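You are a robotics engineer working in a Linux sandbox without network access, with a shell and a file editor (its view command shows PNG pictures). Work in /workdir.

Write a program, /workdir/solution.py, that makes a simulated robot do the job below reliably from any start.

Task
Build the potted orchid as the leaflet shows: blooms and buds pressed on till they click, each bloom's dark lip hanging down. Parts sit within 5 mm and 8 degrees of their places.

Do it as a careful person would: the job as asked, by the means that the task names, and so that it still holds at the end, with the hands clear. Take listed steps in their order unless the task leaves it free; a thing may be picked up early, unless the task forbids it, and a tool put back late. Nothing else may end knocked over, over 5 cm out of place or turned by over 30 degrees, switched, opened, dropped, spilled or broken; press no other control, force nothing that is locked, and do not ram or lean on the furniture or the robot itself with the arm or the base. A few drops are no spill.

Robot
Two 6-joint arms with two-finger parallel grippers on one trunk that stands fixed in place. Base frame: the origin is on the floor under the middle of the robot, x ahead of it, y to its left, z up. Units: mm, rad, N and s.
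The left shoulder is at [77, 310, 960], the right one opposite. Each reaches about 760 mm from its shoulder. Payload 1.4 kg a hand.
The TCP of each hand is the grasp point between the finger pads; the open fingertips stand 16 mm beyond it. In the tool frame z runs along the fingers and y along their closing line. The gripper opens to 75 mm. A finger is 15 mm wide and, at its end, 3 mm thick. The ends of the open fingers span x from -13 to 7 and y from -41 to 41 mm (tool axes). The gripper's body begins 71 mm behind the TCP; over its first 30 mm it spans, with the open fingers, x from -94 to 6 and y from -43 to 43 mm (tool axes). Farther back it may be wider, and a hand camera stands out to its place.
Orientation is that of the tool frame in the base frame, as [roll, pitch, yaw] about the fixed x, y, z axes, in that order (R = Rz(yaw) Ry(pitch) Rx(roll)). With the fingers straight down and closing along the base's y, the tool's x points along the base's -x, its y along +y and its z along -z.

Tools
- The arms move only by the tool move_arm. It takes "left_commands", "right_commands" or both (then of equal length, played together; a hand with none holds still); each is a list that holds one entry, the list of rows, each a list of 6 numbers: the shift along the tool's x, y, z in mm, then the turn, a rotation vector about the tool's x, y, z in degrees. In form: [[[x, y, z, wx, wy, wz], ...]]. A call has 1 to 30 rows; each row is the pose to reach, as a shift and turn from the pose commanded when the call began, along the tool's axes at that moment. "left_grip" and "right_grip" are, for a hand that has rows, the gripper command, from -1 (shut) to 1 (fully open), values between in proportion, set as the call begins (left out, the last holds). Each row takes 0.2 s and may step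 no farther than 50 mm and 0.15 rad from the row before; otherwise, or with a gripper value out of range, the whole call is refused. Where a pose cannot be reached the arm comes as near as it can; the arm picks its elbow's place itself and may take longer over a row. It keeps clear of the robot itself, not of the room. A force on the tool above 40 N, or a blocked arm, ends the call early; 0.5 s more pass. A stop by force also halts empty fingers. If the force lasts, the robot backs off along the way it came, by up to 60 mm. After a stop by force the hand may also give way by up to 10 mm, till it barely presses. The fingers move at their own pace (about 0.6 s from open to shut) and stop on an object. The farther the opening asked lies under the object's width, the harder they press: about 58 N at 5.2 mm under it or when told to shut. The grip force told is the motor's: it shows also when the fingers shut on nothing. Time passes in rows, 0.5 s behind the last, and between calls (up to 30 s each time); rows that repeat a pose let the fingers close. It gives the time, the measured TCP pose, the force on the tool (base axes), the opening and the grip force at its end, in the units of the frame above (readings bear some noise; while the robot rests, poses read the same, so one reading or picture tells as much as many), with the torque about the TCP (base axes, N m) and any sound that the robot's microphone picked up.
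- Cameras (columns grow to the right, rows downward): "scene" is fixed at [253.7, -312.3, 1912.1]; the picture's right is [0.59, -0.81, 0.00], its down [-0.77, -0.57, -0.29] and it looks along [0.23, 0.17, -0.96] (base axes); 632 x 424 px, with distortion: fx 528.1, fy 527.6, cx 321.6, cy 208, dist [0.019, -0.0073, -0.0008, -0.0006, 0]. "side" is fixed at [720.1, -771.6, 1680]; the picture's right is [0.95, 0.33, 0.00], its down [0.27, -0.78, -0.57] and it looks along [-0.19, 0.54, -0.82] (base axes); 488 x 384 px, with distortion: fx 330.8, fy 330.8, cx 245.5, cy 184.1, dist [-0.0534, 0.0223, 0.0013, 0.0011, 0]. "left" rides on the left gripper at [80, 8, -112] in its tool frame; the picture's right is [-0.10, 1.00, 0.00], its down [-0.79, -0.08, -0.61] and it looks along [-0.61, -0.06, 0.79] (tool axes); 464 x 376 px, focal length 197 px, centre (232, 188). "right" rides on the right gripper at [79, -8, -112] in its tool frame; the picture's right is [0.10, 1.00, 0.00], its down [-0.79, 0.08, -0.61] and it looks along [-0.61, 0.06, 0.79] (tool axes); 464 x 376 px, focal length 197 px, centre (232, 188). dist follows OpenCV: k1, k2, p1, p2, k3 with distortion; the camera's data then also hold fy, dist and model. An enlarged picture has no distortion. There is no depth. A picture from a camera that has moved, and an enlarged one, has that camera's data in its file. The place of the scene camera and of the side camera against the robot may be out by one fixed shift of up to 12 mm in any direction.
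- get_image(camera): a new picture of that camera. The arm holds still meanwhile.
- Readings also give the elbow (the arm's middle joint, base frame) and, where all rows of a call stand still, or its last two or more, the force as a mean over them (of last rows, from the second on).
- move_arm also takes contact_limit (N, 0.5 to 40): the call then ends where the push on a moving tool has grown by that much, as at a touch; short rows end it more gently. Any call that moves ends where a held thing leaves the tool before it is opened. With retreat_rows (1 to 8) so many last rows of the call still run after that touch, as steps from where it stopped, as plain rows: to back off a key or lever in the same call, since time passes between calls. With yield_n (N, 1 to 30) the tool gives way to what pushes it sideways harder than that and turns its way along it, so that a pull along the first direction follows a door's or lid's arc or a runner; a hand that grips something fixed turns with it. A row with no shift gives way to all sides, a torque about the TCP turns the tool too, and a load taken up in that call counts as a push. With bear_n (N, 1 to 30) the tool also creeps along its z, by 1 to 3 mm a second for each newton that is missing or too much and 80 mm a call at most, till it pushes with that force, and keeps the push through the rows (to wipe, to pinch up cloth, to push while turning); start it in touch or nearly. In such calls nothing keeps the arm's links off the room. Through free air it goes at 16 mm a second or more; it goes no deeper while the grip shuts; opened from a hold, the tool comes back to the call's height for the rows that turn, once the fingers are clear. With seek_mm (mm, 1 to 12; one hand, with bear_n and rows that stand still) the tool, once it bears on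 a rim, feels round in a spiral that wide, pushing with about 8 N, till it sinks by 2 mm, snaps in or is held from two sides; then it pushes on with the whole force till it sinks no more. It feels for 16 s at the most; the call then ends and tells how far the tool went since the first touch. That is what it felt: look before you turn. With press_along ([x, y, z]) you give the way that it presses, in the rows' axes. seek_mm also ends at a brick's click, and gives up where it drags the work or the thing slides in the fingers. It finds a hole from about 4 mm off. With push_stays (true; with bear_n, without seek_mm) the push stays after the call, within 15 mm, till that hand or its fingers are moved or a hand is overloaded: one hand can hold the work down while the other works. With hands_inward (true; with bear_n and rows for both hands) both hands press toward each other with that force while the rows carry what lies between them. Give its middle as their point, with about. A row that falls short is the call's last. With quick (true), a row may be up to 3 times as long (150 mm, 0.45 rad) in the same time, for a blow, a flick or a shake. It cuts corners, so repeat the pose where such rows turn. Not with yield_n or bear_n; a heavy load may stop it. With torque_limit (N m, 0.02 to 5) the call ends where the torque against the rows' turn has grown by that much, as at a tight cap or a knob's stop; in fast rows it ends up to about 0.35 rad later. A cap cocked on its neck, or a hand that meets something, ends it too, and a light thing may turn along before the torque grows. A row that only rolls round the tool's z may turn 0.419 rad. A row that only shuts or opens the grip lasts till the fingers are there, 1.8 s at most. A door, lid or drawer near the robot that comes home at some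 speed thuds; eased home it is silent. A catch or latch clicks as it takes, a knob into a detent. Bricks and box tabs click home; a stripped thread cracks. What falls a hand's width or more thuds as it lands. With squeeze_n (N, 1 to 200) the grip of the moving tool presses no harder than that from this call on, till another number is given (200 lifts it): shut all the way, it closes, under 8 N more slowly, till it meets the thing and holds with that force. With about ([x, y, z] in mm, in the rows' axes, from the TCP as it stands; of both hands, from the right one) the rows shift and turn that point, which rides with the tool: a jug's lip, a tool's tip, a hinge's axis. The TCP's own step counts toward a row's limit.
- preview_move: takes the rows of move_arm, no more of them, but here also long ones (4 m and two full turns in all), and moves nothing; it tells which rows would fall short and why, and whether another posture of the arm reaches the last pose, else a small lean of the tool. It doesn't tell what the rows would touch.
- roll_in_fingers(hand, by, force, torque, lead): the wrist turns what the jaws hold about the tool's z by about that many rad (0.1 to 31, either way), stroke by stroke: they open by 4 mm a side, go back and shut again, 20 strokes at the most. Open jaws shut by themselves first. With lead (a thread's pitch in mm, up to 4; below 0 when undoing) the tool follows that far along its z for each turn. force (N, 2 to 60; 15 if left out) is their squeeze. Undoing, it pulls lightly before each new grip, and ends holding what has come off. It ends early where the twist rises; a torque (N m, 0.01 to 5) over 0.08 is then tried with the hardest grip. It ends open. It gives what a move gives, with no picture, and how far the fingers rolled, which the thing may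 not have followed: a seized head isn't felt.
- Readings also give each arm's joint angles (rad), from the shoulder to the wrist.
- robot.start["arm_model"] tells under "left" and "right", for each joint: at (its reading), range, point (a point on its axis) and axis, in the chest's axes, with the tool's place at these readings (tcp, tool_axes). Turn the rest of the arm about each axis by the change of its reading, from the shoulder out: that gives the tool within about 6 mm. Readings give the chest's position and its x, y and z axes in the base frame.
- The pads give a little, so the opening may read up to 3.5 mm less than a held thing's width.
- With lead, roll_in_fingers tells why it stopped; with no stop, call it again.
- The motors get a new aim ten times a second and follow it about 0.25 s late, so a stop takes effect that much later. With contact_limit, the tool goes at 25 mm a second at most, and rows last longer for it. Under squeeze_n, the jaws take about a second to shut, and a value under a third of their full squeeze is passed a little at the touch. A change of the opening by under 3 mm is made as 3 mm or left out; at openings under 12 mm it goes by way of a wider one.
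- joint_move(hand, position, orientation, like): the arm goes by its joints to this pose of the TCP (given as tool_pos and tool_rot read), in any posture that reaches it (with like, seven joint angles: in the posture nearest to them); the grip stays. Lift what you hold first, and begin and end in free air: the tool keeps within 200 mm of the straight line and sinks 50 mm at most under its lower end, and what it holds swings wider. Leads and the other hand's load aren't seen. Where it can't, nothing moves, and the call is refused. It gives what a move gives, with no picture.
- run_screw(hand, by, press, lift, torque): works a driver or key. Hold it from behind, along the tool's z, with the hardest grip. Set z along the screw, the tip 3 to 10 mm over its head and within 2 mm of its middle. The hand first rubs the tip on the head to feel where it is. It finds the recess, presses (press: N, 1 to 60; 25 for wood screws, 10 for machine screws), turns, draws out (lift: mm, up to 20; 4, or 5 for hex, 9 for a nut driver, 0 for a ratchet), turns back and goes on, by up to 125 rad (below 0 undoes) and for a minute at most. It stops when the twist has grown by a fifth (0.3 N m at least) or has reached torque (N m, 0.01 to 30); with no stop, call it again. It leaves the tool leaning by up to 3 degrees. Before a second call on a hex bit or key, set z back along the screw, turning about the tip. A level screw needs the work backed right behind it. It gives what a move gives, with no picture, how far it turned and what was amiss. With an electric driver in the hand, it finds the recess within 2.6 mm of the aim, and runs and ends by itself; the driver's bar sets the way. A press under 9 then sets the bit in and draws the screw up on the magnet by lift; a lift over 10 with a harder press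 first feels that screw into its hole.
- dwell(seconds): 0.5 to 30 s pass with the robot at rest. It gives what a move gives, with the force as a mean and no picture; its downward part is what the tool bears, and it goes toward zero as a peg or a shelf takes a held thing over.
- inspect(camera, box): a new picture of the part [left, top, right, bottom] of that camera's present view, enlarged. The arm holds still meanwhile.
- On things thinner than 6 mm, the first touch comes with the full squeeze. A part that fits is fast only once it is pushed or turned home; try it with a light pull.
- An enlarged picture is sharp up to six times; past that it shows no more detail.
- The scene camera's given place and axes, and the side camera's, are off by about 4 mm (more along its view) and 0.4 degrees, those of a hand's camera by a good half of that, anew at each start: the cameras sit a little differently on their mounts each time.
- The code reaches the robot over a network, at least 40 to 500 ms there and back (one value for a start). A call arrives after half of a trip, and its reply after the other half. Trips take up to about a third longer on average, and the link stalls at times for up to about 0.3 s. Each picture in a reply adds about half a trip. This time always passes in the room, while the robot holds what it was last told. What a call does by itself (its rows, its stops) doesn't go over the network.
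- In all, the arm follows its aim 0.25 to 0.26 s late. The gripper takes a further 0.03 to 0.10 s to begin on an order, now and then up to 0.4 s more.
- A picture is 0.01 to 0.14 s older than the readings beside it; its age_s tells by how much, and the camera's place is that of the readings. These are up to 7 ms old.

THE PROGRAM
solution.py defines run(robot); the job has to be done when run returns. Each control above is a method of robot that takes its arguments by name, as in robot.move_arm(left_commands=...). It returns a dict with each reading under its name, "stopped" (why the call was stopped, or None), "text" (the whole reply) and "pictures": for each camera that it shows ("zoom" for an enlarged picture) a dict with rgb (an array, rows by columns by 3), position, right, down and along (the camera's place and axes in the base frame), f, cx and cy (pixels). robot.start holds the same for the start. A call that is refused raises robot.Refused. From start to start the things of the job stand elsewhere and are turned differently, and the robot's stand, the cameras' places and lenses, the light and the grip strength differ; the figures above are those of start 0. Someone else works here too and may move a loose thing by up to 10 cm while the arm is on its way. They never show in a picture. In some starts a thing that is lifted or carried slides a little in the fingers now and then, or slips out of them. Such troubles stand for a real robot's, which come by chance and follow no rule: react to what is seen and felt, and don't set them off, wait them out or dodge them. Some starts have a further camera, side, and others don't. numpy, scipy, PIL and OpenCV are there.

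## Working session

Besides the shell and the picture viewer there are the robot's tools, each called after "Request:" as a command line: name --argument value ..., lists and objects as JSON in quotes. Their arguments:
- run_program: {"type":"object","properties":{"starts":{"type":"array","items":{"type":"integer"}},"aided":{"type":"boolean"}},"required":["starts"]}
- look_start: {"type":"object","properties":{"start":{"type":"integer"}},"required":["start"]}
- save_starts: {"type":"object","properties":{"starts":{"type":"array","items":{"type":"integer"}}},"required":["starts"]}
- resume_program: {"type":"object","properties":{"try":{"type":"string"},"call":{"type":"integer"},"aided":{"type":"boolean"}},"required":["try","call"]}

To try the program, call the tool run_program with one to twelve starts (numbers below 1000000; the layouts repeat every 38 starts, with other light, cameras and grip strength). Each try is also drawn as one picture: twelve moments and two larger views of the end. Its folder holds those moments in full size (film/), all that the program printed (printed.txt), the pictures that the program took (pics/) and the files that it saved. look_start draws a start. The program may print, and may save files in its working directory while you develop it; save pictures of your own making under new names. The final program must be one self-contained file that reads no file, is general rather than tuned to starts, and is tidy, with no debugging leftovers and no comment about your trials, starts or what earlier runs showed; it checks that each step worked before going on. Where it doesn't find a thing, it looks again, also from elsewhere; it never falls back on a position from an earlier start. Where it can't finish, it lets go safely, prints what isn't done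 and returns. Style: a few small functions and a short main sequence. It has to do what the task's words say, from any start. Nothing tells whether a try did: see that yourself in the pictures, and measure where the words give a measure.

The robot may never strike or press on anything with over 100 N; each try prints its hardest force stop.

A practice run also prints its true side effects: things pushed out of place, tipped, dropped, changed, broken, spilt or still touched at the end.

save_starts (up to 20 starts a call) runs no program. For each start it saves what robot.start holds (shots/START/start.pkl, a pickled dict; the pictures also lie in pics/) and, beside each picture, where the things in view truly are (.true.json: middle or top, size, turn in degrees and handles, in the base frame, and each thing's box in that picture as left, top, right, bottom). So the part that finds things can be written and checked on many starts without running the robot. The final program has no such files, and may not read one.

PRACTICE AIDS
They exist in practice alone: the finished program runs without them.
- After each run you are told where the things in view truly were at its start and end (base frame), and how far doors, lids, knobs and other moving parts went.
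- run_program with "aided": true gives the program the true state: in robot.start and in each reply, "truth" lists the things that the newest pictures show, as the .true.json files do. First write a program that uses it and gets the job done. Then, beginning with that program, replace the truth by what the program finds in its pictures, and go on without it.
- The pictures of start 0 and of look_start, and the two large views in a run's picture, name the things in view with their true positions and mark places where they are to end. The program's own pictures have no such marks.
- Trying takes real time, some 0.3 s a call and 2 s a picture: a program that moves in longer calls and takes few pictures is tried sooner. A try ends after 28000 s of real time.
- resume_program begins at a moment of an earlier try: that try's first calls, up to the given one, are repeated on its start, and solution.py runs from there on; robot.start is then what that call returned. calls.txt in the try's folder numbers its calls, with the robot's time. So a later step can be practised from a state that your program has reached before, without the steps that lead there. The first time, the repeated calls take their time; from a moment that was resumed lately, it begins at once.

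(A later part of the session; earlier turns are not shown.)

```bash
cd /workdir; cat dev/src/c_vision.py dev/src/d_find.py
```

```text
# ---------------------------------------------------------------- fitting models to pictures

PIXEL_CENTRE = 0.5
EDGE_WEIGHT = 0.25
FAR = 1e4


class View:
    """An undistorted picture, its camera, maps of how well each pixel matches a colour, and the depth of what is in the way."""

    def __init__(self, picture, white, camera=None):
        self.rgb = picture["rgb"].astype(np.float32) / np.float32(white)
        self.f, self.centre = picture["f"], np.array([picture["cx"], picture["cy"]]) - PIXEL_CENTRE
        self.camera = camera_of(picture) if camera is None else camera
        self.doubt = np.array([0.7, 0.7, 0.7, 0.003, 0.003, 0.003])
        self.shape = self.rgb.shape[:2]
        self.depth = np.full(self.shape, FAR, np.float32)
        self.maps, self.blur = {}, 1.0

    @property
    def hidden(self):
        return self.depth < FAR

    def project(self, points):
        c = apply(inv(self.camera), points)
        return c[..., :2] / np.maximum(c[..., 2:], 5.0) * self.f + self.centre

    def ray(self, pixels):
        p = (np.asarray(pixels, float) - self.centre) / self.f
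        return unit(np.concatenate([p, np.ones_like(p[..., :1])], -1)) @ self.camera[:3, :3].T

    def at_height(self, pixels, z):
        ray, eye = self.ray(pixels), self.camera[:3, 3]
        return eye + ray * ((z - eye[2]) / ray[..., 2:])

    def distance(self, points):
        return np.maximum((points - self.camera[:3, 3]) @ self.camera[:3, 2], 20.0)

    def scale(self, point):
        """Pixels per mm at a point."""
        return self.f / self.distance(point)

    def colour(self, name):
        if name not in self.maps:
            r, g, b = cv2.split(cv2.GaussianBlur(self.rgb, (0, 0), self.blur))
            self.maps[name] = np.clip(COLOURS[name](r, g, b), 0, 1).astype(np.float32)
        return self.maps[name]

    def copy(self):
        twin = copy.copy(self)
        twin.depth = self.depth.copy()
        return twin

    def crop(self, point, radius, density=np.inf):
        """The surroundings of a point, at no more than that many pixels per mm."""
        k = min(1.0, density / self.scale(point))
        half = int(radius * self.scale(point)) + 1
        corner = np.round(self.project(point)).astype(int) - half
        move, size = np.float32(np.c_[np.eye(2), -corner]), (2 * half, 2 * half)
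        part, n = copy.copy(self), max(int(2 * half * k), 4)
        part.rgb = cv2.resize(cv2.warpAffine(self.rgb, move, size), (n, n), interpolation=cv2.INTER_AREA)
        part.depth = cv2.resize(cv2.warpAffine(self.depth, move, size, flags=cv2.INTER_NEAREST), (n, n), interpolation=cv2.INTER_NEAREST)
        part.f, part.centre = self.f * n / size[0], (self.centre - corner + 0.5) * n / size[0] - 0.5
        part.shape, part.maps, part.blur = (n, n), {}, max(self.blur * k, 0.3)
        return part

    def paint(self, model, T, colour=None):
        """The silhouette of a model, or of its pieces of one colour."""
        image = np.zeros(self.shape, np.uint8)
        pixels = np.round(np.clip(self.project(apply(T, model.vertices)), -4000, 4000) * 16).astype(np.int32)
        for piece, name in model.pieces:
            if colour in (None, name):
                cv2.fillConvexPoly(image, cv2.convexHull(pixels[piece]), 1, shift=4)
        return image

    def hide(self, model, T, border=3):
        """Leave out all that a model's silhouette covers."""
        self.depth[grow(self.paint(model, T), border) > 0] = 0

    def cover(self, points, spacing):
        """Leave out what lies behind a surface, given as points that far apart."""
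        pixels, distance = np.round(self.project(points)).astype(int), self.distance(points)
        inside = (pixels >= 0).all(1) & (pixels < self.shape[::-1]).all(1) & (distance > 30)
        if inside.any():
            layer = np.full(self.shape, FAR, np.float32)
            np.minimum.at(layer, (pixels[inside, 1], pixels[inside, 0]), distance[inside])
            size = 2 * int(0.8 * spacing * self.f / np.median(distance[inside])) + 3
            self.depth = np.minimum(self.depth, cv2.erode(layer, np.ones((size, size))))

    def cover_balls(self, balls):
        layer = np.full(self.shape, FAR, np.float32)
        for ball in balls[np.argsort(-self.distance(balls[:, :3]))]:
            distance, pixel = self.distance(ball[:3]), np.clip(self.project(ball[:3]), -9000, 9000)
            if distance > 20 + ball[3]:
                cv2.circle(layer, pixel.astype(int).tolist(), int(ball[3] * self.f / distance) + 1, distance - ball[3], -1)
        self.depth = np.minimum(self.depth, layer)


def camera_of(picture):
    return pose(Rotation.from_matrix(np.c_[picture["right"], picture["down"], picture["along"]]).as_matrix(), picture["position"])


def grow(mask, pixels):
    return cv2.dilate(mask, np.ones((2 * int(pixels) + 1,) * 2, np.uint8))


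def grey_of(rgb):
    """The colour that this camera gives to grey things."""
    x = rgb[::4, ::4].reshape(-1, 3).astype(float)
    x = x[x.sum(1) > np.percentile(x.sum(1), 45)]
    grey = np.median(x, 0)
    for limit in (0.2, 0.1, 0.06):
        tint = np.ptp(x / grey, axis=1) / (x / grey).mean(1)
        grey = np.median(x[tint <= max(limit, np.percentile(tint, 10))], 0)
    return grey


def mosaic(tiles):
    """One picture from enlargements that share a camera."""
    f = max(t["f"] for t in tiles)
    spans = np.array([(np.array([(0, 0), t["rgb"].shape[1::-1]]) - [t["cx"], t["cy"]]) * f / t["f"] for t in tiles])
    low, high = spans[:, 0].min(0), spans[:, 1].max(0)
    rgb = np.zeros((*(high - low).astype(int)[::-1], 3), np.uint8)
    for t, span in zip(tiles, spans):
        k = f / t["f"]
        move = np.c_[np.eye(2) * k, span[0] - low + PIXEL_CENTRE * (k - 1)]
        cv2.warpAffine(t["rgb"], move, rgb.shape[1::-1], rgb, cv2.INTER_LINEAR, cv2.BORDER_TRANSPARENT)
    seams = rgb.max(2) == 0
    rgb[seams] = cv2.dilate(rgb, np.ones((5, 5)))[seams]
    return dict(tiles[0], rgb=rgb, f=f, cx=-low[0], cy=-low[1])


def sample(image, pixels, outside=0):
    p = pixels.astype(np.float32).reshape(len(pixels), -1, 2)
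    return cv2.remap(image, p[..., 0], p[..., 1], cv2.INTER_LINEAR, borderValue=outside).reshape(pixels.shape[:-1] + image.shape[2:])


def outline(view, model, T, spacing=5.0):
    """Points on the visible borders of a model's colours, in its own frame, with their outward normals and colours."""
    pixels = np.clip(view.project(apply(T, model.vertices)), -4000, 4000)
    found = [(np.zeros((0, 3)), np.zeros((0, 2)), np.zeros(0, str))]
    for colour in model.colours:
        hulls = [piece[cv2.convexHull(pixels[piece].astype(np.float32), returnPoints=False)[:, 0]]
                 for piece, name in model.pieces if name == colour]
        a, b = np.concatenate(hulls), np.concatenate([np.roll(h, -1) for h in hulls])
        step = pixels[b] - pixels[a]
        run = np.r_[0, np.cumsum(np.linalg.norm(step, axis=1))]
        at = np.arange(spacing / 2, run[-1], max(spacing, run[-1] / 6000))
        if len(at):
            k = np.searchsorted(run, at) - 1
            local = model.vertices[a[k]] + (model.vertices[b[k]] - model.vertices[a[k]]) * ((at - run[k]) / (run[k + 1] - run[k]))[:, None]
            point, normal = view.project(apply(T, local)), unit(step[k, ::-1] * [1, -1])
            ahead = np.minimum(sample(view.depth, point + 3 * normal), sample(view.depth, point - 3 * normal))
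            keep = (sample(view.paint(model, T, colour), point + 2.2 * normal, 1) == 0) & (ahead > view.distance(apply(T, local)) - 2)
            for other in model.covers.get(colour, ()):
                keep &= sample(view.paint(model, T, other), point - 2 * normal) == 0
            found.append((local[keep], normal[keep], np.full(keep.sum(), colour)))
    return [np.concatenate(v) for v in zip(*found)]


def find_edges(view, points, normals, colours, reach):
    """How far along each normal the colour really ends (pixels), and how clearly."""
    steps = np.arange(-reach - 4, reach + 5, dtype=float)
    lines = view.project(points)[:, None] + normals[:, None] * steps[:, None]
    value = np.zeros(lines.shape[:2], np.float32)
    for name in set(colours):
        value[colours == name] = sample(view.colour(name), lines[colours == name])
    drop = (value[:, :-8] + value[:, 1:-7] + value[:, 2:-6] - value[:, 6:-2] - value[:, 7:-1] - value[:, 8:]) / 3
    drop += 0.5 * (value[:, 3:-5] - value[:, 5:-3])
    blind = sample(view.depth, lines) < view.distance(points)[:, None] - 2
    drop[blind[:, :-8] | blind[:, 8:]] = 0
    best = np.argmax(drop * (1 - 0.4 * (steps[4:-4] / reach) ** 2), 1)
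    rows = np.arange(len(points))
    near = best[:, None] + np.arange(9)
    rgb = sample(view.rgb, lines[rows[:, None], near])
    slope = np.maximum(np.einsum("nkc,nc->nk", np.diff(rgb, axis=1), rgb[:, 7] - rgb[:, 1]), 0) ** 2
    middle = slope @ (np.arange(8) - 3.5) / (slope.sum(1) + 1e-12)
    return steps[4:-4][best] + middle, drop[rows, best]


class Estimate:
    """The pose of a model as some views show it. prior: the information matrix of the first guess, in the model's frame."""

    def __init__(self, model, T, prior, views):
        self.model, self.T, self.guess, self.prior, self.views = model, T, T, prior, views
        self.share, self.covariance = 0.0, inv(prior)


class Edges:
    """The edges of one estimate in one view, as terms of a least-squares fit."""

    def __init__(self, estimate, view, reach):
        self.estimate, self.view, self.reach = estimate, view, reach
        self.local, self.normal, colour = outline(view, estimate.model, estimate.T)
        if len(self.local):
            points = apply(estimate.T, self.local)
            offset, clear = find_edges(view, points, self.normal, colour, reach)
            self.target, self.clear = np.sum(view.project(points) * self.normal, 1) + offset, clear > 0.3

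    def terms(self):
        """Information and pull for the model's and the camera's twist, with the outline free to swell a little."""
        view, T = self.view, self.estimate.T
        M = inv(view.camera) @ T
        c = apply(M, self.local)
        miss = self.target - np.sum(view.project(apply(T, self.local)) * self.normal, 1)
        slope = np.c_[self.normal, -np.sum(self.normal * c[:, :2], 1) / c[:, 2]] * (view.f / c[:, 2:])
        own = slope @ M[:3, :3]
        jac = np.c_[own, np.cross(self.local, own), -slope, -np.cross(c, slope), miss, np.ones(len(c))]
        weight = self.clear / (1 + (miss / max(self.reach / 3, 1.0)) ** 2) ** 2 * EDGE_WEIGHT
        self.hits = self.clear & (np.abs(miss) < np.maximum(1.5, 0.5 * view.f / c[:, 2]))
        A = jac.T @ (jac * weight[:, None])
        A = A[:13, :13] - np.outer(A[13, :13], A[13, :13]) / (A[13, 13] + 4)
        return A[:12, :12], A[:12, 12]


def fit(estimates, reaches, moved=None):
    """Move the estimates onto their edges. All have the same views, each masked its own way; the cameras may shift a little."""
    cameras = [view.camera for view in estimates[0].views]
    for estimate in estimates:
        estimate.views = [copy.copy(view) for view in estimate.views]
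        for view, camera in zip(estimate.views, moved or cameras):
            view.camera = camera
    prior = block_diag(*[e.prior for e in estimates], *[np.diag(view.doubt ** -2.0) for view in estimates[0].views])
    for reach in reaches:
        edges = {(i, j + len(estimates)): Edges(e, view, reach) for i, e in enumerate(estimates) for j, view in enumerate(e.views)}
        edges = {key: edge for key, edge in edges.items() if len(edge.local) >= 6}
        for _ in range(3):
            back = [inv(e.T) @ e.guess for e in estimates] + [inv(v.camera) @ C for v, C in zip(estimates[0].views, cameras)]
            information, pull = prior.copy(), prior @ np.concatenate([twist(T) for T in back])
            for (i, j), edge in edges.items():
                rows = np.r_[6 * i:6 * i + 6, 6 * j:6 * j + 6]
                A, b = edge.terms()
                information[np.ix_(rows, rows)] += A
                pull[rows] += b
            steps = [untwist(v) for v in np.linalg.solve(information, pull).reshape(-1, 6)]
            for estimate, step in zip(estimates, steps):
                estimate.T = estimate.T @ step
                for view, move in zip(estimate.views, steps[len(estimates):]):
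                    view.camera = view.camera @ move
    for i, estimate in enumerate(estimates):
        hits = np.concatenate([edge.hits for key, edge in edges.items() if key[0] == i] + [np.zeros(6)])
        estimate.share, estimate.covariance = hits.mean(), inv(information)[6 * i:6 * i + 6, 6 * i:6 * i + 6]
    return estimates


def leeway(T, mm, degrees, about=(0, 0, 0)):
    """Information matrix, in the frame T, of a point of it known to mm and a turn known to degrees (base axes)."""
    to_base = np.kron(np.eye(2), T[:3, :3])
    to_base[:3, 3:] = T[:3, :3] @ np.cross(np.eye(3), about).T
    sigma = np.r_[np.broadcast_to(mm, 3), np.radians(np.broadcast_to(degrees, 3))]
    return to_base.T @ np.diag(sigma ** -2.0) @ to_base


def slide(view, model, T, reach_mm, twists=(0,)):
    """The pose whose silhouette matches best among those shifted across the line of sight and turned about it."""
    middle = apply(T, model.middle)
    sight, scale = unit(middle - view.camera[:3, 3]), view.scale(middle)
    k = min(1.0, 1.2 / scale)
    pad = int(reach_mm * scale * k) + 2

    def small(image):
        return cv2.resize(image.astype(np.float32), None, fx=k, fy=k, interpolation=cv2.INTER_AREA)

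    seen = {c: cv2.copyMakeBorder(small(np.where(view.depth < view.distance(middle), 0, view.colour(c) - 0.3)), pad, pad, pad, pad, cv2.BORDER_CONSTANT, value=0)
            for c in model.colours}
    far = np.hypot(*np.mgrid[-pad:pad + 1, -pad:pad + 1]) / pad
    best = (-np.inf, T)
    for degrees in twists:
        U = shift(*middle) @ turn(sight, degrees) @ shift(*-middle) @ T
        total = 0
        for c in model.colours:
            mask = small(view.paint(model, U, c))
            ring = cv2.dilate(mask, np.ones((5, 5), np.uint8)) - mask
            total = total + cv2.matchTemplate(seen[c], mask - 0.5 * ring, cv2.TM_CCORR) / np.sqrt(mask.sum() + 20)
        total = total * (1 - 0.2 * far ** 2)
        row, col = np.unravel_index(np.argmax(total), total.shape)
        if total[row, col] > best[0]:
            ray = view.ray(view.project(middle) + (np.array([col, row]) - pad) / k)
            eye, swing = view.camera[:3, 3], np.cross(sight, ray)
            best = (total[row, col], shift(*eye) @ untwist(np.r_[0, 0, 0, swing]) @ shift(*-eye) @ U)
    return best[1]


# ---------------------------------------------------------------- finding the things on the table

def leaning(*degrees):
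    return [np.array([-np.sin(a), 0, np.cos(a)]) for a in np.radians(degrees)]


RESTS = {  # the ways in which a thing can lie: which of its own directions is up
    "long leaf": leaning(3, 10, 18, 28) + [(0, 0.98, 0.18), (0, -0.98, 0.18), (0.21, 0, -0.98)],
    "short leaf": leaning(3, 12, 27, 42) + [(0.08, 0.99, 0.13), (0.08, -0.99, 0.13), (0.55, 0, -0.83)],
    "bloom": [Z] + [(0.57 * np.cos(a), 0.57 * np.sin(a), 0.82) for a in np.radians(range(30, 360, 60))],
    "bud": [(0.985, 0, 0.17), Z], "tall spike": [Z, -Z], "short spike": [Z, -Z]}
COUNTS = {"pot": 1, "rack": 1, "board": 2, "pad": 2, "bloom": 11, "bud": 2, "long leaf": 2, "short leaf": 2, "tall spike": 1, "short spike": 1}
SEARCH = {  # for each colour: the least area of a patch (mm2), pixels per mm and step (degrees) of the search
    "soil": (2500, 0.5, 6), "wood": (3000, 0.25, 4), "petal": (250, 0.9, 15), "stem": (150, 0.4, 4), "leaf": (80, 0.5, 10), "bud": (80, 1.2, 20)}
FIXTURES = ("rack", "board", "pad")


class Thing:
    def __init__(self, kind, T):
        self.kind, self.model, self.T, self.built = kind, MODELS[kind], T, False

    @property
    def middle(self):
        return apply(self.T, self.model.middle)

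    @property
    def skin(self):
        return apply(self.T, self.model.skin(self.model.spacing))


def level(up, yaw=0.0):
    """The turn that brings a thing's own direction up to the vertical."""
    up = unit(up)
    return turn(Z, yaw) @ (turn(np.cross(up, Z), angle(up, Z)) if up[2] > -0.9999 else turn(Y, 180))


def ground(things, points, margin=0.0):
    """The height of the table, or of what lies flat on it, under points."""
    height = np.full(points.shape[:-1], TABLE)
    for thing in things:
        if thing.kind in FIXTURES:
            size, local = thing.model.vertices.max(0), apply(inv(thing.T), points)
            over = (np.abs(local[..., 0]) < size[0] + margin) & (np.abs(local[..., 1]) < size[1] + margin)
            height[over] = np.maximum(height[over], TABLE + size[2])
    return height


def settle(kind, T, things):
    """The pose lowered or raised until the thing rests on what is under it."""
    points = apply(T, MODELS[kind].vertices)
    if kind == "pot" or kind in FIXTURES:
        return shift(z=TABLE - T[2, 3]) @ T
    if "leaf" in kind and T[2, 2] > 0.995 and ground(things, T[None, :3, 3])[0] > TABLE + 14:
        return shift(z=TABLE + 3 - T[2, 3]) @ T
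    if "leaf" in kind:
        points = points[points[:, 2] < points[:, 2].min() + 4]
        return shift(z=ground(things, points).min() - points[:, 2].min()) @ T
    if "spike" in kind:
        return shift(z=np.percentile(ground(things, points), 80) - points[:, 2].min()) @ T
    return shift(z=ground(things, T[None, :3, 3])[0] - points[:, 2].min()) @ T


def along_sight(view, kind, T, things):
    """The resting pose that looks the same from this camera."""
    for _ in range(3):
        middle = apply(T, MODELS[kind].middle)
        T = shift(*view.at_height(view.project(middle), apply(settle(kind, T, things), MODELS[kind].middle)[2]) - middle) @ T
    return T


def guesses(view, kinds, point, reach):
    """Resting poses near a point, best first, by how much of a colour their silhouettes explain."""
    colour = MODELS[kinds[0]].colours[0]
    density, step = SEARCH[colour][1:]
    radius = max(MODELS[k].radius for k in kinds) + 6
    wide, stencil = view.crop(point, radius + reach, density), view.crop(point, radius, density)
    evidence = np.where(wide.hidden, 0, 2 * wide.colour(colour) - 0.9).astype(np.float32)
    if colour == "wood":
        evidence[(evidence < 0) & ((np.ptp(wide.rgb, axis=2) > 0.2) | (wide.rgb.mean(2) > 1.4))] = 0
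    mark = {"soil": "slot", "petal": "lip"}.get(colour)
    marked = mark and np.where(wide.hidden, 0, 2 * wide.colour(mark) - 0.9).astype(np.float32)
    found = []
    for kind in kinds:
        model = MODELS[kind]
        for up in RESTS.get(kind, [Z]):
            best = (-np.inf,)
            for yaw in range(0, 360 if kind in RESTS else 180, step):
                T = shift(*point) @ level(up, yaw) @ shift(*-model.middle)
                mask = stencil.paint(model, T, colour).astype(np.float32)
                score = cv2.matchTemplate(evidence, mask - 0.35 * (grow(mask, 2) - mask), cv2.TM_CCORR)
                if mark:
                    score += 4 * cv2.matchTemplate(marked, stencil.paint(model, T, mark).astype(np.float32), cv2.TM_CCORR)
                if score.max() > best[0]:
                    pixel = np.unravel_index(score.argmax(), score.shape)[::-1] + stencil.project(point)
                    best = (score.max(), kind, shift(*wide.at_height(pixel, point[2]) - point) @ T)
            found.append(best)
    return sorted(found, key=lambda guess: -guess[0])


def blobs(view, colour, table):
    """Where on the table a colour is seen: area, middle and radius of each patch (mm), largest first."""
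    mask = ((view.colour(colour) > 0.4) & ~view.hidden).astype(np.uint8)
    _, _, stats, centres = cv2.connectedComponentsWithStats(cv2.morphologyEx(mask, cv2.MORPH_CLOSE, np.ones((3, 3))))
    found = []
    for (x, y, w, h, area), centre in zip(stats[1:], centres[1:]):
        if area > 15 and view.ray(centre)[2] < -0.2:
            point = view.at_height((x + w / 2, y + h / 2), TABLE + (SOIL if colour == "soil" else 15))
            if inside(table, point) > (25 if colour == "wood" else -20):
                found.append((area / view.scale(point) ** 2, point, max(w, h) / 2 / view.scale(point)))
    return sorted(found, key=lambda blob: -blob[0])


def recognise(view, kinds, point, reach, things):
    """The thing of these kinds that lies near a point, and how well it matches (0 to 1)."""
    ranked, options = guesses(view, kinds, point, reach), []
    for score, kind, T in ranked[:3]:
        if score > max(0.7 * ranked[0][0], 0):
            model, T = MODELS[kind], along_sight(view, kind, T, things)
            part, tilt = view.crop(apply(T, model.middle), model.radius + 15, 1 if kind in FIXTURES else 3), 5 if kind in RESTS else 0.1
            prior = leeway(T, (8, 8, tilt / 2), (tilt, tilt, 10), model.middle)
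            found, = fit([Estimate(model, T, prior, [part])], (8, 6, 4, 3, 3))
            odd = 0.85 if found.T[2, 2] < -0.5 else 1
            options.append((odd * (found.share + 0.2) * (1 + score / ranked[0][0]) / 2.4, Thing(kind, found.T)))
    return max(options, key=lambda option: option[0], default=(0, None))


def find_colour(view, colour, things, table):
    """Add the things of one colour that a view shows and that are still missing; they are then left out of the view."""
    tried = []
    while len(tried) < 8:
        kinds = [k for k, n in COUNTS.items() if MODELS[k].colours[0] == colour and sum(t.kind == k for t in things) < n]
        fresh = [(point, radius) for area, point, radius in blobs(view, colour, table)
                 if area > SEARCH[colour][0] and all(np.linalg.norm(point - p) > 3 for p in tried)]
        if not fresh or not kinds:
            return
        point, radius = fresh[0]
        size = max(MODELS[k].radius for k in kinds)
        match, thing = recognise(view, kinds, point, np.clip(max(radius - 0.4 * size, size - radius), 10, 250), things)
        if match > 0.55:
            things.append(thing)
            thing.share = match
            view.hide(thing.model, thing.T, 1.5 * view.scale(point))
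        else:
            tried.append(point)


def find_things(view, things, table):
    """Add what is missing from a list of things."""
    for thing in things:
        if thing.kind not in FIXTURES:
            view.hide(thing.model, thing.T, (15 if thing.kind == "leaflet" else 3) * view.scale(thing.middle))
    for colour in SEARCH:
        find_colour(view.copy() if colour == "wood" else view, colour, things, table)


def inside(table, points):
    """How far points lie inside the table's edges."""
    return np.minimum(points[..., :2] - table[0], table[1] - points[..., :2]).min(-1)


def find_table(view):
    """The table's corners (least and greatest x and y): a light top of known size that stands square to the robot."""
    xs, ys = np.arange(150.0, 800, 2), np.arange(-760.0, 760, 2)
    pixels = view.project(box(xs, ys, [TABLE])).reshape(len(xs), len(ys), 2)
    grey = np.ma.masked_invalid(np.log(sample(cv2.GaussianBlur(view.rgb.mean(2), (0, 0), 1.5), pixels, np.nan) + 0.05))
    row = np.ma.median((grey[4:] - grey[:-4])[:150, 150:-150], axis=1).filled(0).argmax() + 2
    across = np.abs(np.ma.median((grey[:, 4:] - grey[:, :-4])[row + 10:], axis=0).filled(0))
    across = cv2.blur(across[None], (7, 1))[0]
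    column = (across[:-TABLE_SIZE[1] // 2] + across[TABLE_SIZE[1] // 2:]).argmax() + 2
    return np.array([xs[row], ys[column]]) + [(0, 0), TABLE_SIZE]


def find_leaflet(view):
    """The leaflet's pose, by its fine print on a light ground."""
    part = view.crop(np.array([800, 0, 850.0]), 520, 0.9)
    grey = part.rgb.mean(2)
    paper = cv2.morphologyEx(grey, cv2.MORPH_CLOSE, np.ones((7, 7)))
    plain = np.ptp(part.rgb, axis=2) < 0.25 * paper
    ink = ((paper - grey > 0.1 * paper) & (paper > 0.7) & plain & ~part.hidden).astype(np.float32)
    printed = cv2.morphologyEx(ink, cv2.MORPH_CLOSE, np.ones((45, 45)))
    evidence = cv2.GaussianBlur(np.where(part.hidden, 0, 2 * printed - 0.6).astype(np.float32), (0, 0), 4)
    face = np.array([(0.504 * h, y, 0.864 * h) for h in np.linspace(14, 283, 11) for y in np.linspace(-196, 196, 15)])
    best = np.array([780, 0, 0.0])
    for spans in ((240, 260, 48), (30, 36, 8), (8, 8, 2)):
        trials = best + box(*[np.linspace(-s, s, 15) for s in spans])
        turned = face[:, 0] + 1j * face[:, 1]
        flat = turned * np.exp(1j * np.radians(trials[:, 2:])) + trials[:, :1] + 1j * trials[:, 1:2]
        points = np.stack([flat.real, flat.imag, TABLE + face[:, 2] + 0 * flat.real], -1)
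        best = trials[sample(evidence, part.project(points.reshape(-1, 3)).reshape(len(trials), -1, 2)).sum(1).argmax()]
    return Thing("leaflet", shift(best[0], best[1], TABLE) @ turn(Z, best[2]))
```

```bash
cd /workdir; cat dev/src/g_cell.py dev/src/h_plan.py dev/src/i_hand.py
```

```text
# ---------------------------------------------------------------- the robot among the things

PARKS = np.array([(-0.6, -0.9, 2.3, 1.1, 1.57, 0), (0.25, -0.9, 2.3, 1.1, 1.57, 0)])
DOWNWARD = np.array([turn(Z, yaw) @ turn(Y, -tilt) @ turn(Y, 180) @ turn(Z, roll)
                     for yaw in range(-120, 121, 15) for tilt in range(4, 110, 12) for roll in range(-90, 91, 30)])


class Cell:
    """Both arms, the cameras and what is known about the things."""

    def __init__(self, robot):
        self.robot, self.arms = robot, [Arm(robot, side) for side in SIDES]
        self.lenses = {name: robot.start["pictures"][name] for name in ("scene", *SIDES)}
        self.whites = {name: grey_of(picture["rgb"]) for name, picture in self.lenses.items()}
        self.scene, self.table, self.things = camera_of(self.lenses["scene"]), None, []

    def all(self, kind):
        return [thing for thing in self.things if thing.kind == kind]

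    @property
    def pot(self):
        return self.all("pot")[0]

    def other(self, arm):
        return self.arms[arm is self.arms[0]]

    def space(self, arm=None, without=(), margin=0.0):
        """The obstacles; with an arm given, the other arm is one of them."""
        held = [a.held for a in self.arms]
        return Space(self.table, [t for t in self.things if t not in without and t not in held], arm and self.other(arm), margin)

    def go(self, arm, q, margin=0.0):
        """Travel to joint angles, around whatever is in the way."""
        route = find_route(arm, self.space(arm, margin=margin), arm.q, q, arm.load)
        if route is None:
            raise Trouble(f"the {arm.side} arm has no free way")
        arm.follow(paced(route), 0.2)

    def park(self, arm, which=0):
        if travel(arm.q, PARKS[which]) > 80:
            self.go(arm, PARKS[which])

    def photo(self, arm, point, radius):
        """An enlarged view of a point's surroundings, from an arm's camera or else from the scene camera."""
        name = arm.side if arm else "scene"
        lens, c = self.lenses[name], apply(inv(arm.T @ arm.mount if arm else self.scene), point)
        size = np.array(lens["rgb"].shape[1::-1])
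        half = size / 2 * np.clip(2 * radius * lens["f"] / max(c[2], 1) / size[1], 1 / 6, 1)
        centre = np.clip(c[:2] / max(c[2], 1) * lens["f"] + [lens["cx"], lens["cy"]], half, size - half)
        picture = self.robot.inspect(camera=name, box=np.round(np.r_[centre - half, centre + half]).astype(int).tolist())["pictures"]["zoom"]
        if arm:
            arm.read = arm.nominal.inverse(camera_of(picture) @ inv(arm.given_mount))[0][0]
        view = View(picture, self.whites[name], arm.T @ arm.mount if arm else self.scene)
        view.doubt = view.doubt * (1 if arm else 2)
        for each in self.arms:
            view.cover_balls(each.balls(each.q)[0] + [0, 0, 0, 0.7 if each is arm else 3])
        return view

    def masked(self, view, thing):
        """A view with what other things hide of a thing left out."""
        view = view.copy()
        for other in self.things:
            near = np.linalg.norm(np.cross(other.middle - thing.middle, unit(thing.middle - view.camera[:3, 3])))
            if other is not thing and other.kind not in ("leaflet", "pad", "board") and near < thing.model.radius + other.model.radius + 10:
                view.cover(other.skin, other.model.spacing)
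        return view

    def estimate(self, thing, views, mm, degrees, T=None):
        T = thing.T if T is None else T
        return Estimate(thing.model, T, leeway(T, mm, degrees, thing.model.middle), [self.masked(view, thing) for view in views])

    def survey(self):
        """Look over the table with the scene camera, and add what isn't known yet."""
        height, width = self.lenses["scene"]["rgb"].shape[:2]
        boxes = [[round(k) for k in (i * width / 3, j * height / 3, (i + 1) * width / 3, (j + 1) * height / 3)] for j in range(3) for i in range(3)]
        view = View(mosaic([self.robot.inspect(camera="scene", box=b)["pictures"]["zoom"] for b in boxes]), self.whites["scene"], self.scene)
        for arm in self.arms:
            view.cover_balls(arm.balls(arm.q)[0] + [0, 0, 0, 8])
        if self.table is None:
            self.table, self.things = find_table(view), [find_leaflet(view)]
        find_things(view, self.things, self.table)

    def viewpoints(self, arm, point, ahead, space, room=ROOM):
        """Joint angles from which an arm has a point at that place in its tool frame, and the lines of sight."""
        poses = shift(*point) @ DOWNWARD @ shift(*-np.asarray(ahead, float))
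        qs, margin = arm.kin.inverse(poses)
        poses, qs = poses[margin > 0.1], qs[margin > 0.1]
        free = space.room(arm, poses, arm.width, arm.load, room) >= room
        return qs[free], unit(point - (poses[free] @ arm.mount)[:, :3, 3])


def solve_calibration(cell, sightings, fingers, seen):
    """The arms' errors and the pot's pose that best explain the pictures of the pot and of the fingers."""
    own_spread = np.r_[np.full(6, 0.04), 0.002, np.full(3, 1.6), np.full(3, 0.005), np.full(3, 2.0), np.full(3, 0.002)]
    spread = np.r_[own_spread, own_spread, 10, 10, 4, 0.003, 0.003, 0.03, 1, 1, 0.3, 0.001, 0.001, 0.005]

    def adopt(p):
        for arm, own in zip(cell.arms, p[:38].reshape(2, 19)):
            arm.offsets, arm.backlash, arm.mount = own[:6], own[6], arm.given_mount @ untwist(own[7:13])
            foot = arm.kin.points[0]
            arm.kin.base = untwist(p[38:44]) @ shift(*foot) @ untwist(own[13:]) @ shift(*-foot)
        cell.pot.T = seen @ untwist(p[44:])

    def misses(p):
        adopt(p * spread)
        terms = [p]
        for arm in cell.arms:
            qs = [read + arm.offsets + arm.backlash * way * np.eye(6)[0] for read, way, _, _ in sightings[arm.side]]
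            for T, (_, _, M, root) in zip(arm.kin.chain(qs)[0] if qs else (), sightings[arm.side]):
                terms.append(root @ twist(inv(T @ arm.mount @ M) @ cell.pot.T))
            terms += [root @ twist(inv(arm.mount @ M)) for M, root in fingers[arm.side]]
        return np.concatenate(terms)

    result = least_squares(misses, np.zeros(len(spread)), loss="soft_l1", f_scale=3, max_nfev=12)
    adopt(result.x * spread)
    return result


def in_camera(estimate):
    """An estimate's pose in its one camera's frame, and the root of its information matrix."""
    return inv(estimate.views[0].camera) @ estimate.T, np.linalg.cholesky(inv(estimate.covariance)).T


def sight_pot(cell, arm, doubt):
    view, pot = cell.photo(arm, apply(cell.pot.T, SOIL * Z), 65 + doubt), cell.pot
    view.doubt = np.array([0.5, 0.5, 0.5, 0.0015, 0.0015, 0.0015])
    view = cell.masked(view, pot)
    T = slide(view, pot.model, pot.T, doubt, np.arange(-3, 4) * doubt / 30)
    found, = fit([Estimate(pot.model, T, leeway(T, 25, 6, SOIL * Z), [view])], (20, 14, 10, 6, 4, 3, 3))
    return [(arm.read, arm.way, *in_camera(found))] if found.share > 0.6 else []


def sight_fingers(cell, arm):
    """Pictures of an arm's own fingertips against a bare part of the table."""
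    spots = box(cell.table[0, 0] + np.arange(100, 500, 40), np.linspace(cell.table[0, 1] + 70, cell.table[1, 1] - 70, 26), [TABLE])
    taken = cKDTree(np.concatenate([t.model.skin(12) @ t.T[:3, :3].T + t.T[:3, 3] for t in cell.things])[:, :2]).query(spots[:, :2])[0]
    spot = spots[np.argmax(np.minimum(taken, 120) - 0.1 * np.linalg.norm(spots - arm.kin.points[0], axis=1))]
    qs, _ = cell.viewpoints(arm, spot, -arm.mount[:3, 3] * 1.2, cell.space(arm), 40)
    cell.go(arm, qs[travel(qs, arm.q).argmin()])
    found = []
    for width in (60, 25):
        arm.grip(width)
        view = cell.photo(arm, apply(arm.T, -5 * Z), 0.45 * width + 15)
        view.rgb, view.doubt = view.rgb / np.percentile(view.rgb, 90, axis=(0, 1)).astype(np.float32), view.doubt / 4
        view.depth[:] = FAR
        estimate, = fit([Estimate(gripper_model(arm.width), arm.T, leeway(arm.T, 4, 1), [view])], (24, 16, 10, 6, 4, 3))
        found += [in_camera(estimate)] if estimate.share > 0.6 else []
    return found


def calibrate(cell):
    """Find how far the arms and cameras are off their readings, by looking at the pot from many postures."""
    sightings, fingers, seen = {side: [] for side in SIDES}, {side: [] for side in SIDES}, cell.pot.T
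    for arm in cell.arms:
        visited = [PARKS[0]]
        for i in range(14):
            known = len(sightings[arm.side])
            margin, ahead = (45, 240) if known < 3 else (15, (110, 200)[i % 2])
            qs, sights = cell.viewpoints(arm, apply(cell.pot.T, SOIL * Z), (15, 0, ahead), cell.space(arm, margin=margin))
            qs = qs[sights[:, 2] < -0.55]
            if known < 8 and len(qs):
                novelty = np.linalg.norm((qs[:, None] - visited) * [3, 1.5, 1.5, 1.5, 1.5, 0.7], axis=2).min(1)
                visited.append(qs[novelty.argmax() if known else np.abs(qs[:, 3:] - [0, 1.57, 0]).sum(1).argmin()])
                cell.go(arm, visited[-1], margin)
                sightings[arm.side] += sight_pot(cell, arm, 70 if known < 2 else 40 if known < 4 else 12)
                result = solve_calibration(cell, sightings, fingers, seen)
        if len(sightings[arm.side]) < 6:
            raise Trouble(f"the {arm.side} camera doesn't find the pot")
        fingers[arm.side] = sight_fingers(cell, arm)
        result = solve_calibration(cell, sightings, fingers, seen)
        cell.park(arm)
    return sightings, fingers, result


def take_stock(cell):
    """Fold the arms back and find everything."""
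    for park in PARKS:
        for arm in cell.arms:
            arm.follow(paced([arm.q, park]), 0.2)
        cell.survey()
        if all(len(cell.all(kind)) == n for kind, n in COUNTS.items()):
            break
    for arm in cell.arms:
        cell.park(arm)


# ---------------------------------------------------------------- choosing grasps

BACK_OFF = 40.0  # mm from which the fingers come straight to a grasp
LIFT = 35.0


def grip_sites(kind):
    """Where the fingers can hold a thing: middle, closing direction, width, and how much less it is liked."""
    if kind == "bloom":
        return [((0, 0, 13.5), (np.cos(a), np.sin(a), 0), 45, 0) for a in np.radians(range(0, 180, 10))]
    if kind == "bud":
        return [((0, 0, 16.5), Y, 15.4, 0.5), ((0, 0, 6), Y, 10, 0)]
    if "leaf" in kind:
        rib, normal, half = BLADES[kind]
        return ([((0, 0, 33), Y, 14, 0), ((0, 0, 31), X, 5, 0.5)] + [(rib[i], Y, 2 * half[i], 1) for i in (5, 6, 7)]
                + [(rib[i] + Y * side * (half[i] - 8), normal[i], 2.5, 1.5) for i in (3, 5, 7) for side in (1, -1)])
    stem, sites = STEMS[kind], [((0, 39, 0), X, 10, 0.5)]
    for i in range(8, 130, 6):
        across = np.cross(unit(stem[i + 1] - stem[i - 1]), Z)
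        sites += [(stem[i], across * np.cos(a) + Z * np.sin(a), 6, abs(i - 45) / 60 + abs(a)) for a in np.radians([0, 20, -20, 40, -40])]
    return sites


class Grasps:
    """Tool poses in a thing's frame that hold it, with the fingers' width, their opening before, and a cost."""

    def __init__(self, kind):
        rows = [(frame(y, X if abs(y[0]) < 0.9 else Z, c) @ turn(Z, a) @ turn(X, flip) @ shift(-1.5, 0, -depth), w, cost + (depth > 8) * 0.3)
                for c, y, w, cost in grip_sites(kind) for a in range(0, 360, 10) for flip in (90, -90) for depth in (11.5, 7)]
        self.T, self.width, self.cost = (np.array(v) for v in zip(*rows))
        self.opening = np.minimum(self.width + 16, FULL_WIDTH)
        tree, keep = cKDTree(MODELS[kind].skin(1.2)), np.arange(len(rows))
        for back, widths, least in (0, self.width + 1, -0.6), (0, self.opening, 2.5), (12, self.opening, 2.5), (25, self.opening, 2.5):
            balls = carry(self.T[keep] @ shift(z=-back), hand_balls(widths[keep]))
            keep = keep[(tree.query(balls[..., :3], distance_upper_bound=45)[0] - balls[..., 3]).min(1) > least]
        self.T, self.width, self.opening, self.cost = self.T[keep], self.width[keep], self.opening[keep], self.cost[keep]


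grasps_of = functools.lru_cache(None)(Grasps)


def awkwardness(arm, space, poses, openings, away):
    """For tool poses from which the hand must be able to back off and to move by a vector: a cost, infinite where it can't."""
    cost, left = np.zeros(len(poses)), np.arange(len(poses))
    for move, back, least in (0 * away, 0, 0.3), (0 * away, BACK_OFF, 5), (away, 0, 2), (0 * away, 18, 1.5), (away / 2, 0, 1):
        room = space.room(arm, shift(*move) @ poses[left] @ shift(z=-back), openings[left], enough=least + 4)
        cost[left] += np.where(room > least, (least + 4 - room) / 8, np.inf)
        left = left[room > least]
    margin = arm.kin.inverse(poses[left])[1] if len(left) else 0
    cost[left] += 4 * np.maximum(0.3 - margin, 0)
    return cost


def grasp_costs(arm, space, kind, T, away, which):
    grasps, cost = grasps_of(kind), np.full(len(which), np.inf)
    if which.any():
        cost[which] = awkwardness(arm, space, T @ grasps.T[which], grasps.opening[which], away)
    return cost


# ---------------------------------------------------------------- looking closely, picking up and lining up

STAND_OFF = 70.0


def coarse(view, factor):
    small = copy.copy(view)
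    size = (view.shape[1] // factor, view.shape[0] // factor)
    whole = np.s_[:size[1] * factor, :size[0] * factor]
    small.rgb = cv2.resize(view.rgb[whole], size, interpolation=cv2.INTER_AREA)
    small.depth = cv2.resize(view.depth[whole], size, interpolation=cv2.INTER_NEAREST)
    small.f, small.centre, small.shape = view.f / factor, (view.centre + 0.5) / factor - 0.5, size[::-1]
    small.maps, small.blur = {}, 0.5
    return small


def refine(estimates):
    """Fit from coarse to fine."""
    sharp = [e.views for e in estimates]
    for e in estimates:
        e.views = [coarse(view, max(int(round(view.scale(apply(e.T, e.model.middle)) / 1.6)), 1)) for view in e.views]
    fit(estimates, (10, 7, 4))
    moved = [view.camera for view in estimates[0].views]
    for e, views in zip(estimates, sharp):
        e.views = views
    return fit(estimates, (8, 5, 4, 3), moved)


def locate(cell, thing, views):
    """Set a loose thing's pose from close views; tell whether they show it."""
    view, middle = cell.masked(views[-1], thing), thing.middle
    T = slide(view, thing.model, thing.T, 25)
    T = shift(*view.at_height(view.project(apply(T, thing.model.middle)), middle[2]) - apply(T, thing.model.middle)) @ T
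    options = refine([cell.estimate(thing, views, 6, 6, T)])
    if options[0].share < 0.8 and "spike" not in thing.kind:
        for _, kind, T in guesses(view, [thing.kind], middle, 30)[:4]:
            options += refine([cell.estimate(thing, views, 8, 12, along_sight(view, kind, T, cell.things))])
    best = max(options, key=lambda e: e.share)
    if best.share > 0.5:
        thing.T = best.T
    return best.share > 0.5


def examine(cell, arm, thing, P):
    """Look at a thing from aside and then from short of the tool pose P."""
    point, space = apply(P, 9 * Z), cell.space(arm)
    radius = min(thing.model.radius + 18, 85)
    focus = point if "spike" in thing.kind else thing.middle
    qs, sights = cell.viewpoints(arm, focus, (15, 0, 100), space)
    last = P @ shift(-8, 0, -STAND_OFF)
    if space.room(arm, last[None], arm.width)[0] > 10:
        end, sight = arm.joints(last), unit(focus - (last @ arm.mount)[:3, 3])
    else:
        k = (travel(qs, arm.joints(P)) + 1000 * (sights[:, 2] > -0.6)).argmin()
        end, sight = qs[k], sights[k]
    cost = 0.3 * travel(qs, arm.q) + travel(qs, end) + 3000 * np.maximum(sights @ sight - 0.83, 0) + 2000 * np.maximum(sights[:, 2] + 0.6, 0)
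    views = []
    for q in qs[cost.argmin()], end:
        cell.go(arm, q)
        views.append(cell.photo(arm, focus, radius))
    return locate(cell, thing, views)


def pick(cell, arm, thing, k):
    """Take a thing by one of its grasps and lift it."""
    grasps = grasps_of(thing.kind)
    P = thing.T @ grasps.T[k]
    arm.grip(grasps.opening[k])
    cell.go(arm, arm.joints(P @ shift(z=-BACK_OFF)))
    arm.approach(P @ shift(z=-20), -12 * P[:3, 2], 1.5, 10 * Z, 3)
    arm.straight(P, 3.5)
    arm.grip(0, GRIP_FORCE)
    arm.held, arm.in_hand = thing, inv(arm.T) @ thing.T
    arm.in_hand = shift(y=-apply(arm.in_hand, apply(grasps.T[k], 9 * Z))[1]) @ arm.in_hand
    arm.straight(shift(z=LIFT) @ arm.aim, 5.0)
    thing.T = arm.T @ arm.in_hand


def visible(eyes, points, balls):
    """The share of the points that each eye sees past the balls."""
    rays = eyes[:, None] - points
    offsets = balls[:, :3] - points[:, None]
    along = np.einsum("epk,pbk->epb", unit(rays), offsets)
    blocked = (along > 6) & (along < np.linalg.norm(rays, axis=2)[..., None]) & (np.sum(offsets ** 2, 2) - along ** 2 < (balls[:, 3] + 1) ** 2)
    return 1 - blocked.any(2).mean(1)


def watch(cell, arm, points, avoid):
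    """Bring an arm's camera to where it sees some points well, from another direction than a given one."""
    worker, focus = cell.other(arm), points.mean(0)
    near = [t for t in cell.things if t is not worker.held and t.kind not in FIXTURES and np.linalg.norm(t.middle - focus) < t.model.radius + 80]
    balls = np.concatenate([worker.balls(worker.q)[0]] + [thing_balls(t.model, t.T, 2.5) for t in near if t.kind != "leaflet"])
    space, options = cell.space(arm), []
    for ahead in (90, 170, 280):
        qs, sights = cell.viewpoints(arm, focus, (15, 0, ahead), space, 22)
        cost = ahead / 250 + 3 * np.abs(sights @ avoid) ** 2 + travel(qs, arm.q) / 1200
        options += list(zip(cost, qs))
    options = sorted(options, key=lambda option: option[0])[:240]
    if options:
        cost, qs = (np.array(v) for v in zip(*options))
        eyes = (arm.kin.chain(qs)[0] @ arm.mount)[:, :3, 3]
        cost += 4 - 4 * np.concatenate([visible(part, points, balls) for part in np.array_split(eyes, len(eyes) // 30 + 1)])
        cell.go(arm, qs[cost.argmin()])
    return bool(options)


def measure(cell, arm, target, point, radius, helper=True):
    """Find where the held thing sits in the hand and where the target is, from pictures that show both."""
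    thing = arm.held
    views = [cell.photo(a, point, radius) for a in ([arm, cell.other(arm)] if helper else [arm])]
    thing.T = arm.T @ arm.in_hand
    views[0].doubt = views[0].doubt / 5
    for view in views[1:]:
        view.doubt = view.doubt * 2
    pair = refine([cell.estimate(thing, views, 3, 4), cell.estimate(target, views, 3, 1)])
    thing.T, target.T, arm.in_hand = pair[0].T, pair[1].T, inv(arm.T) @ pair[0].T
    return pair


GRIP_FORCE = 20
```

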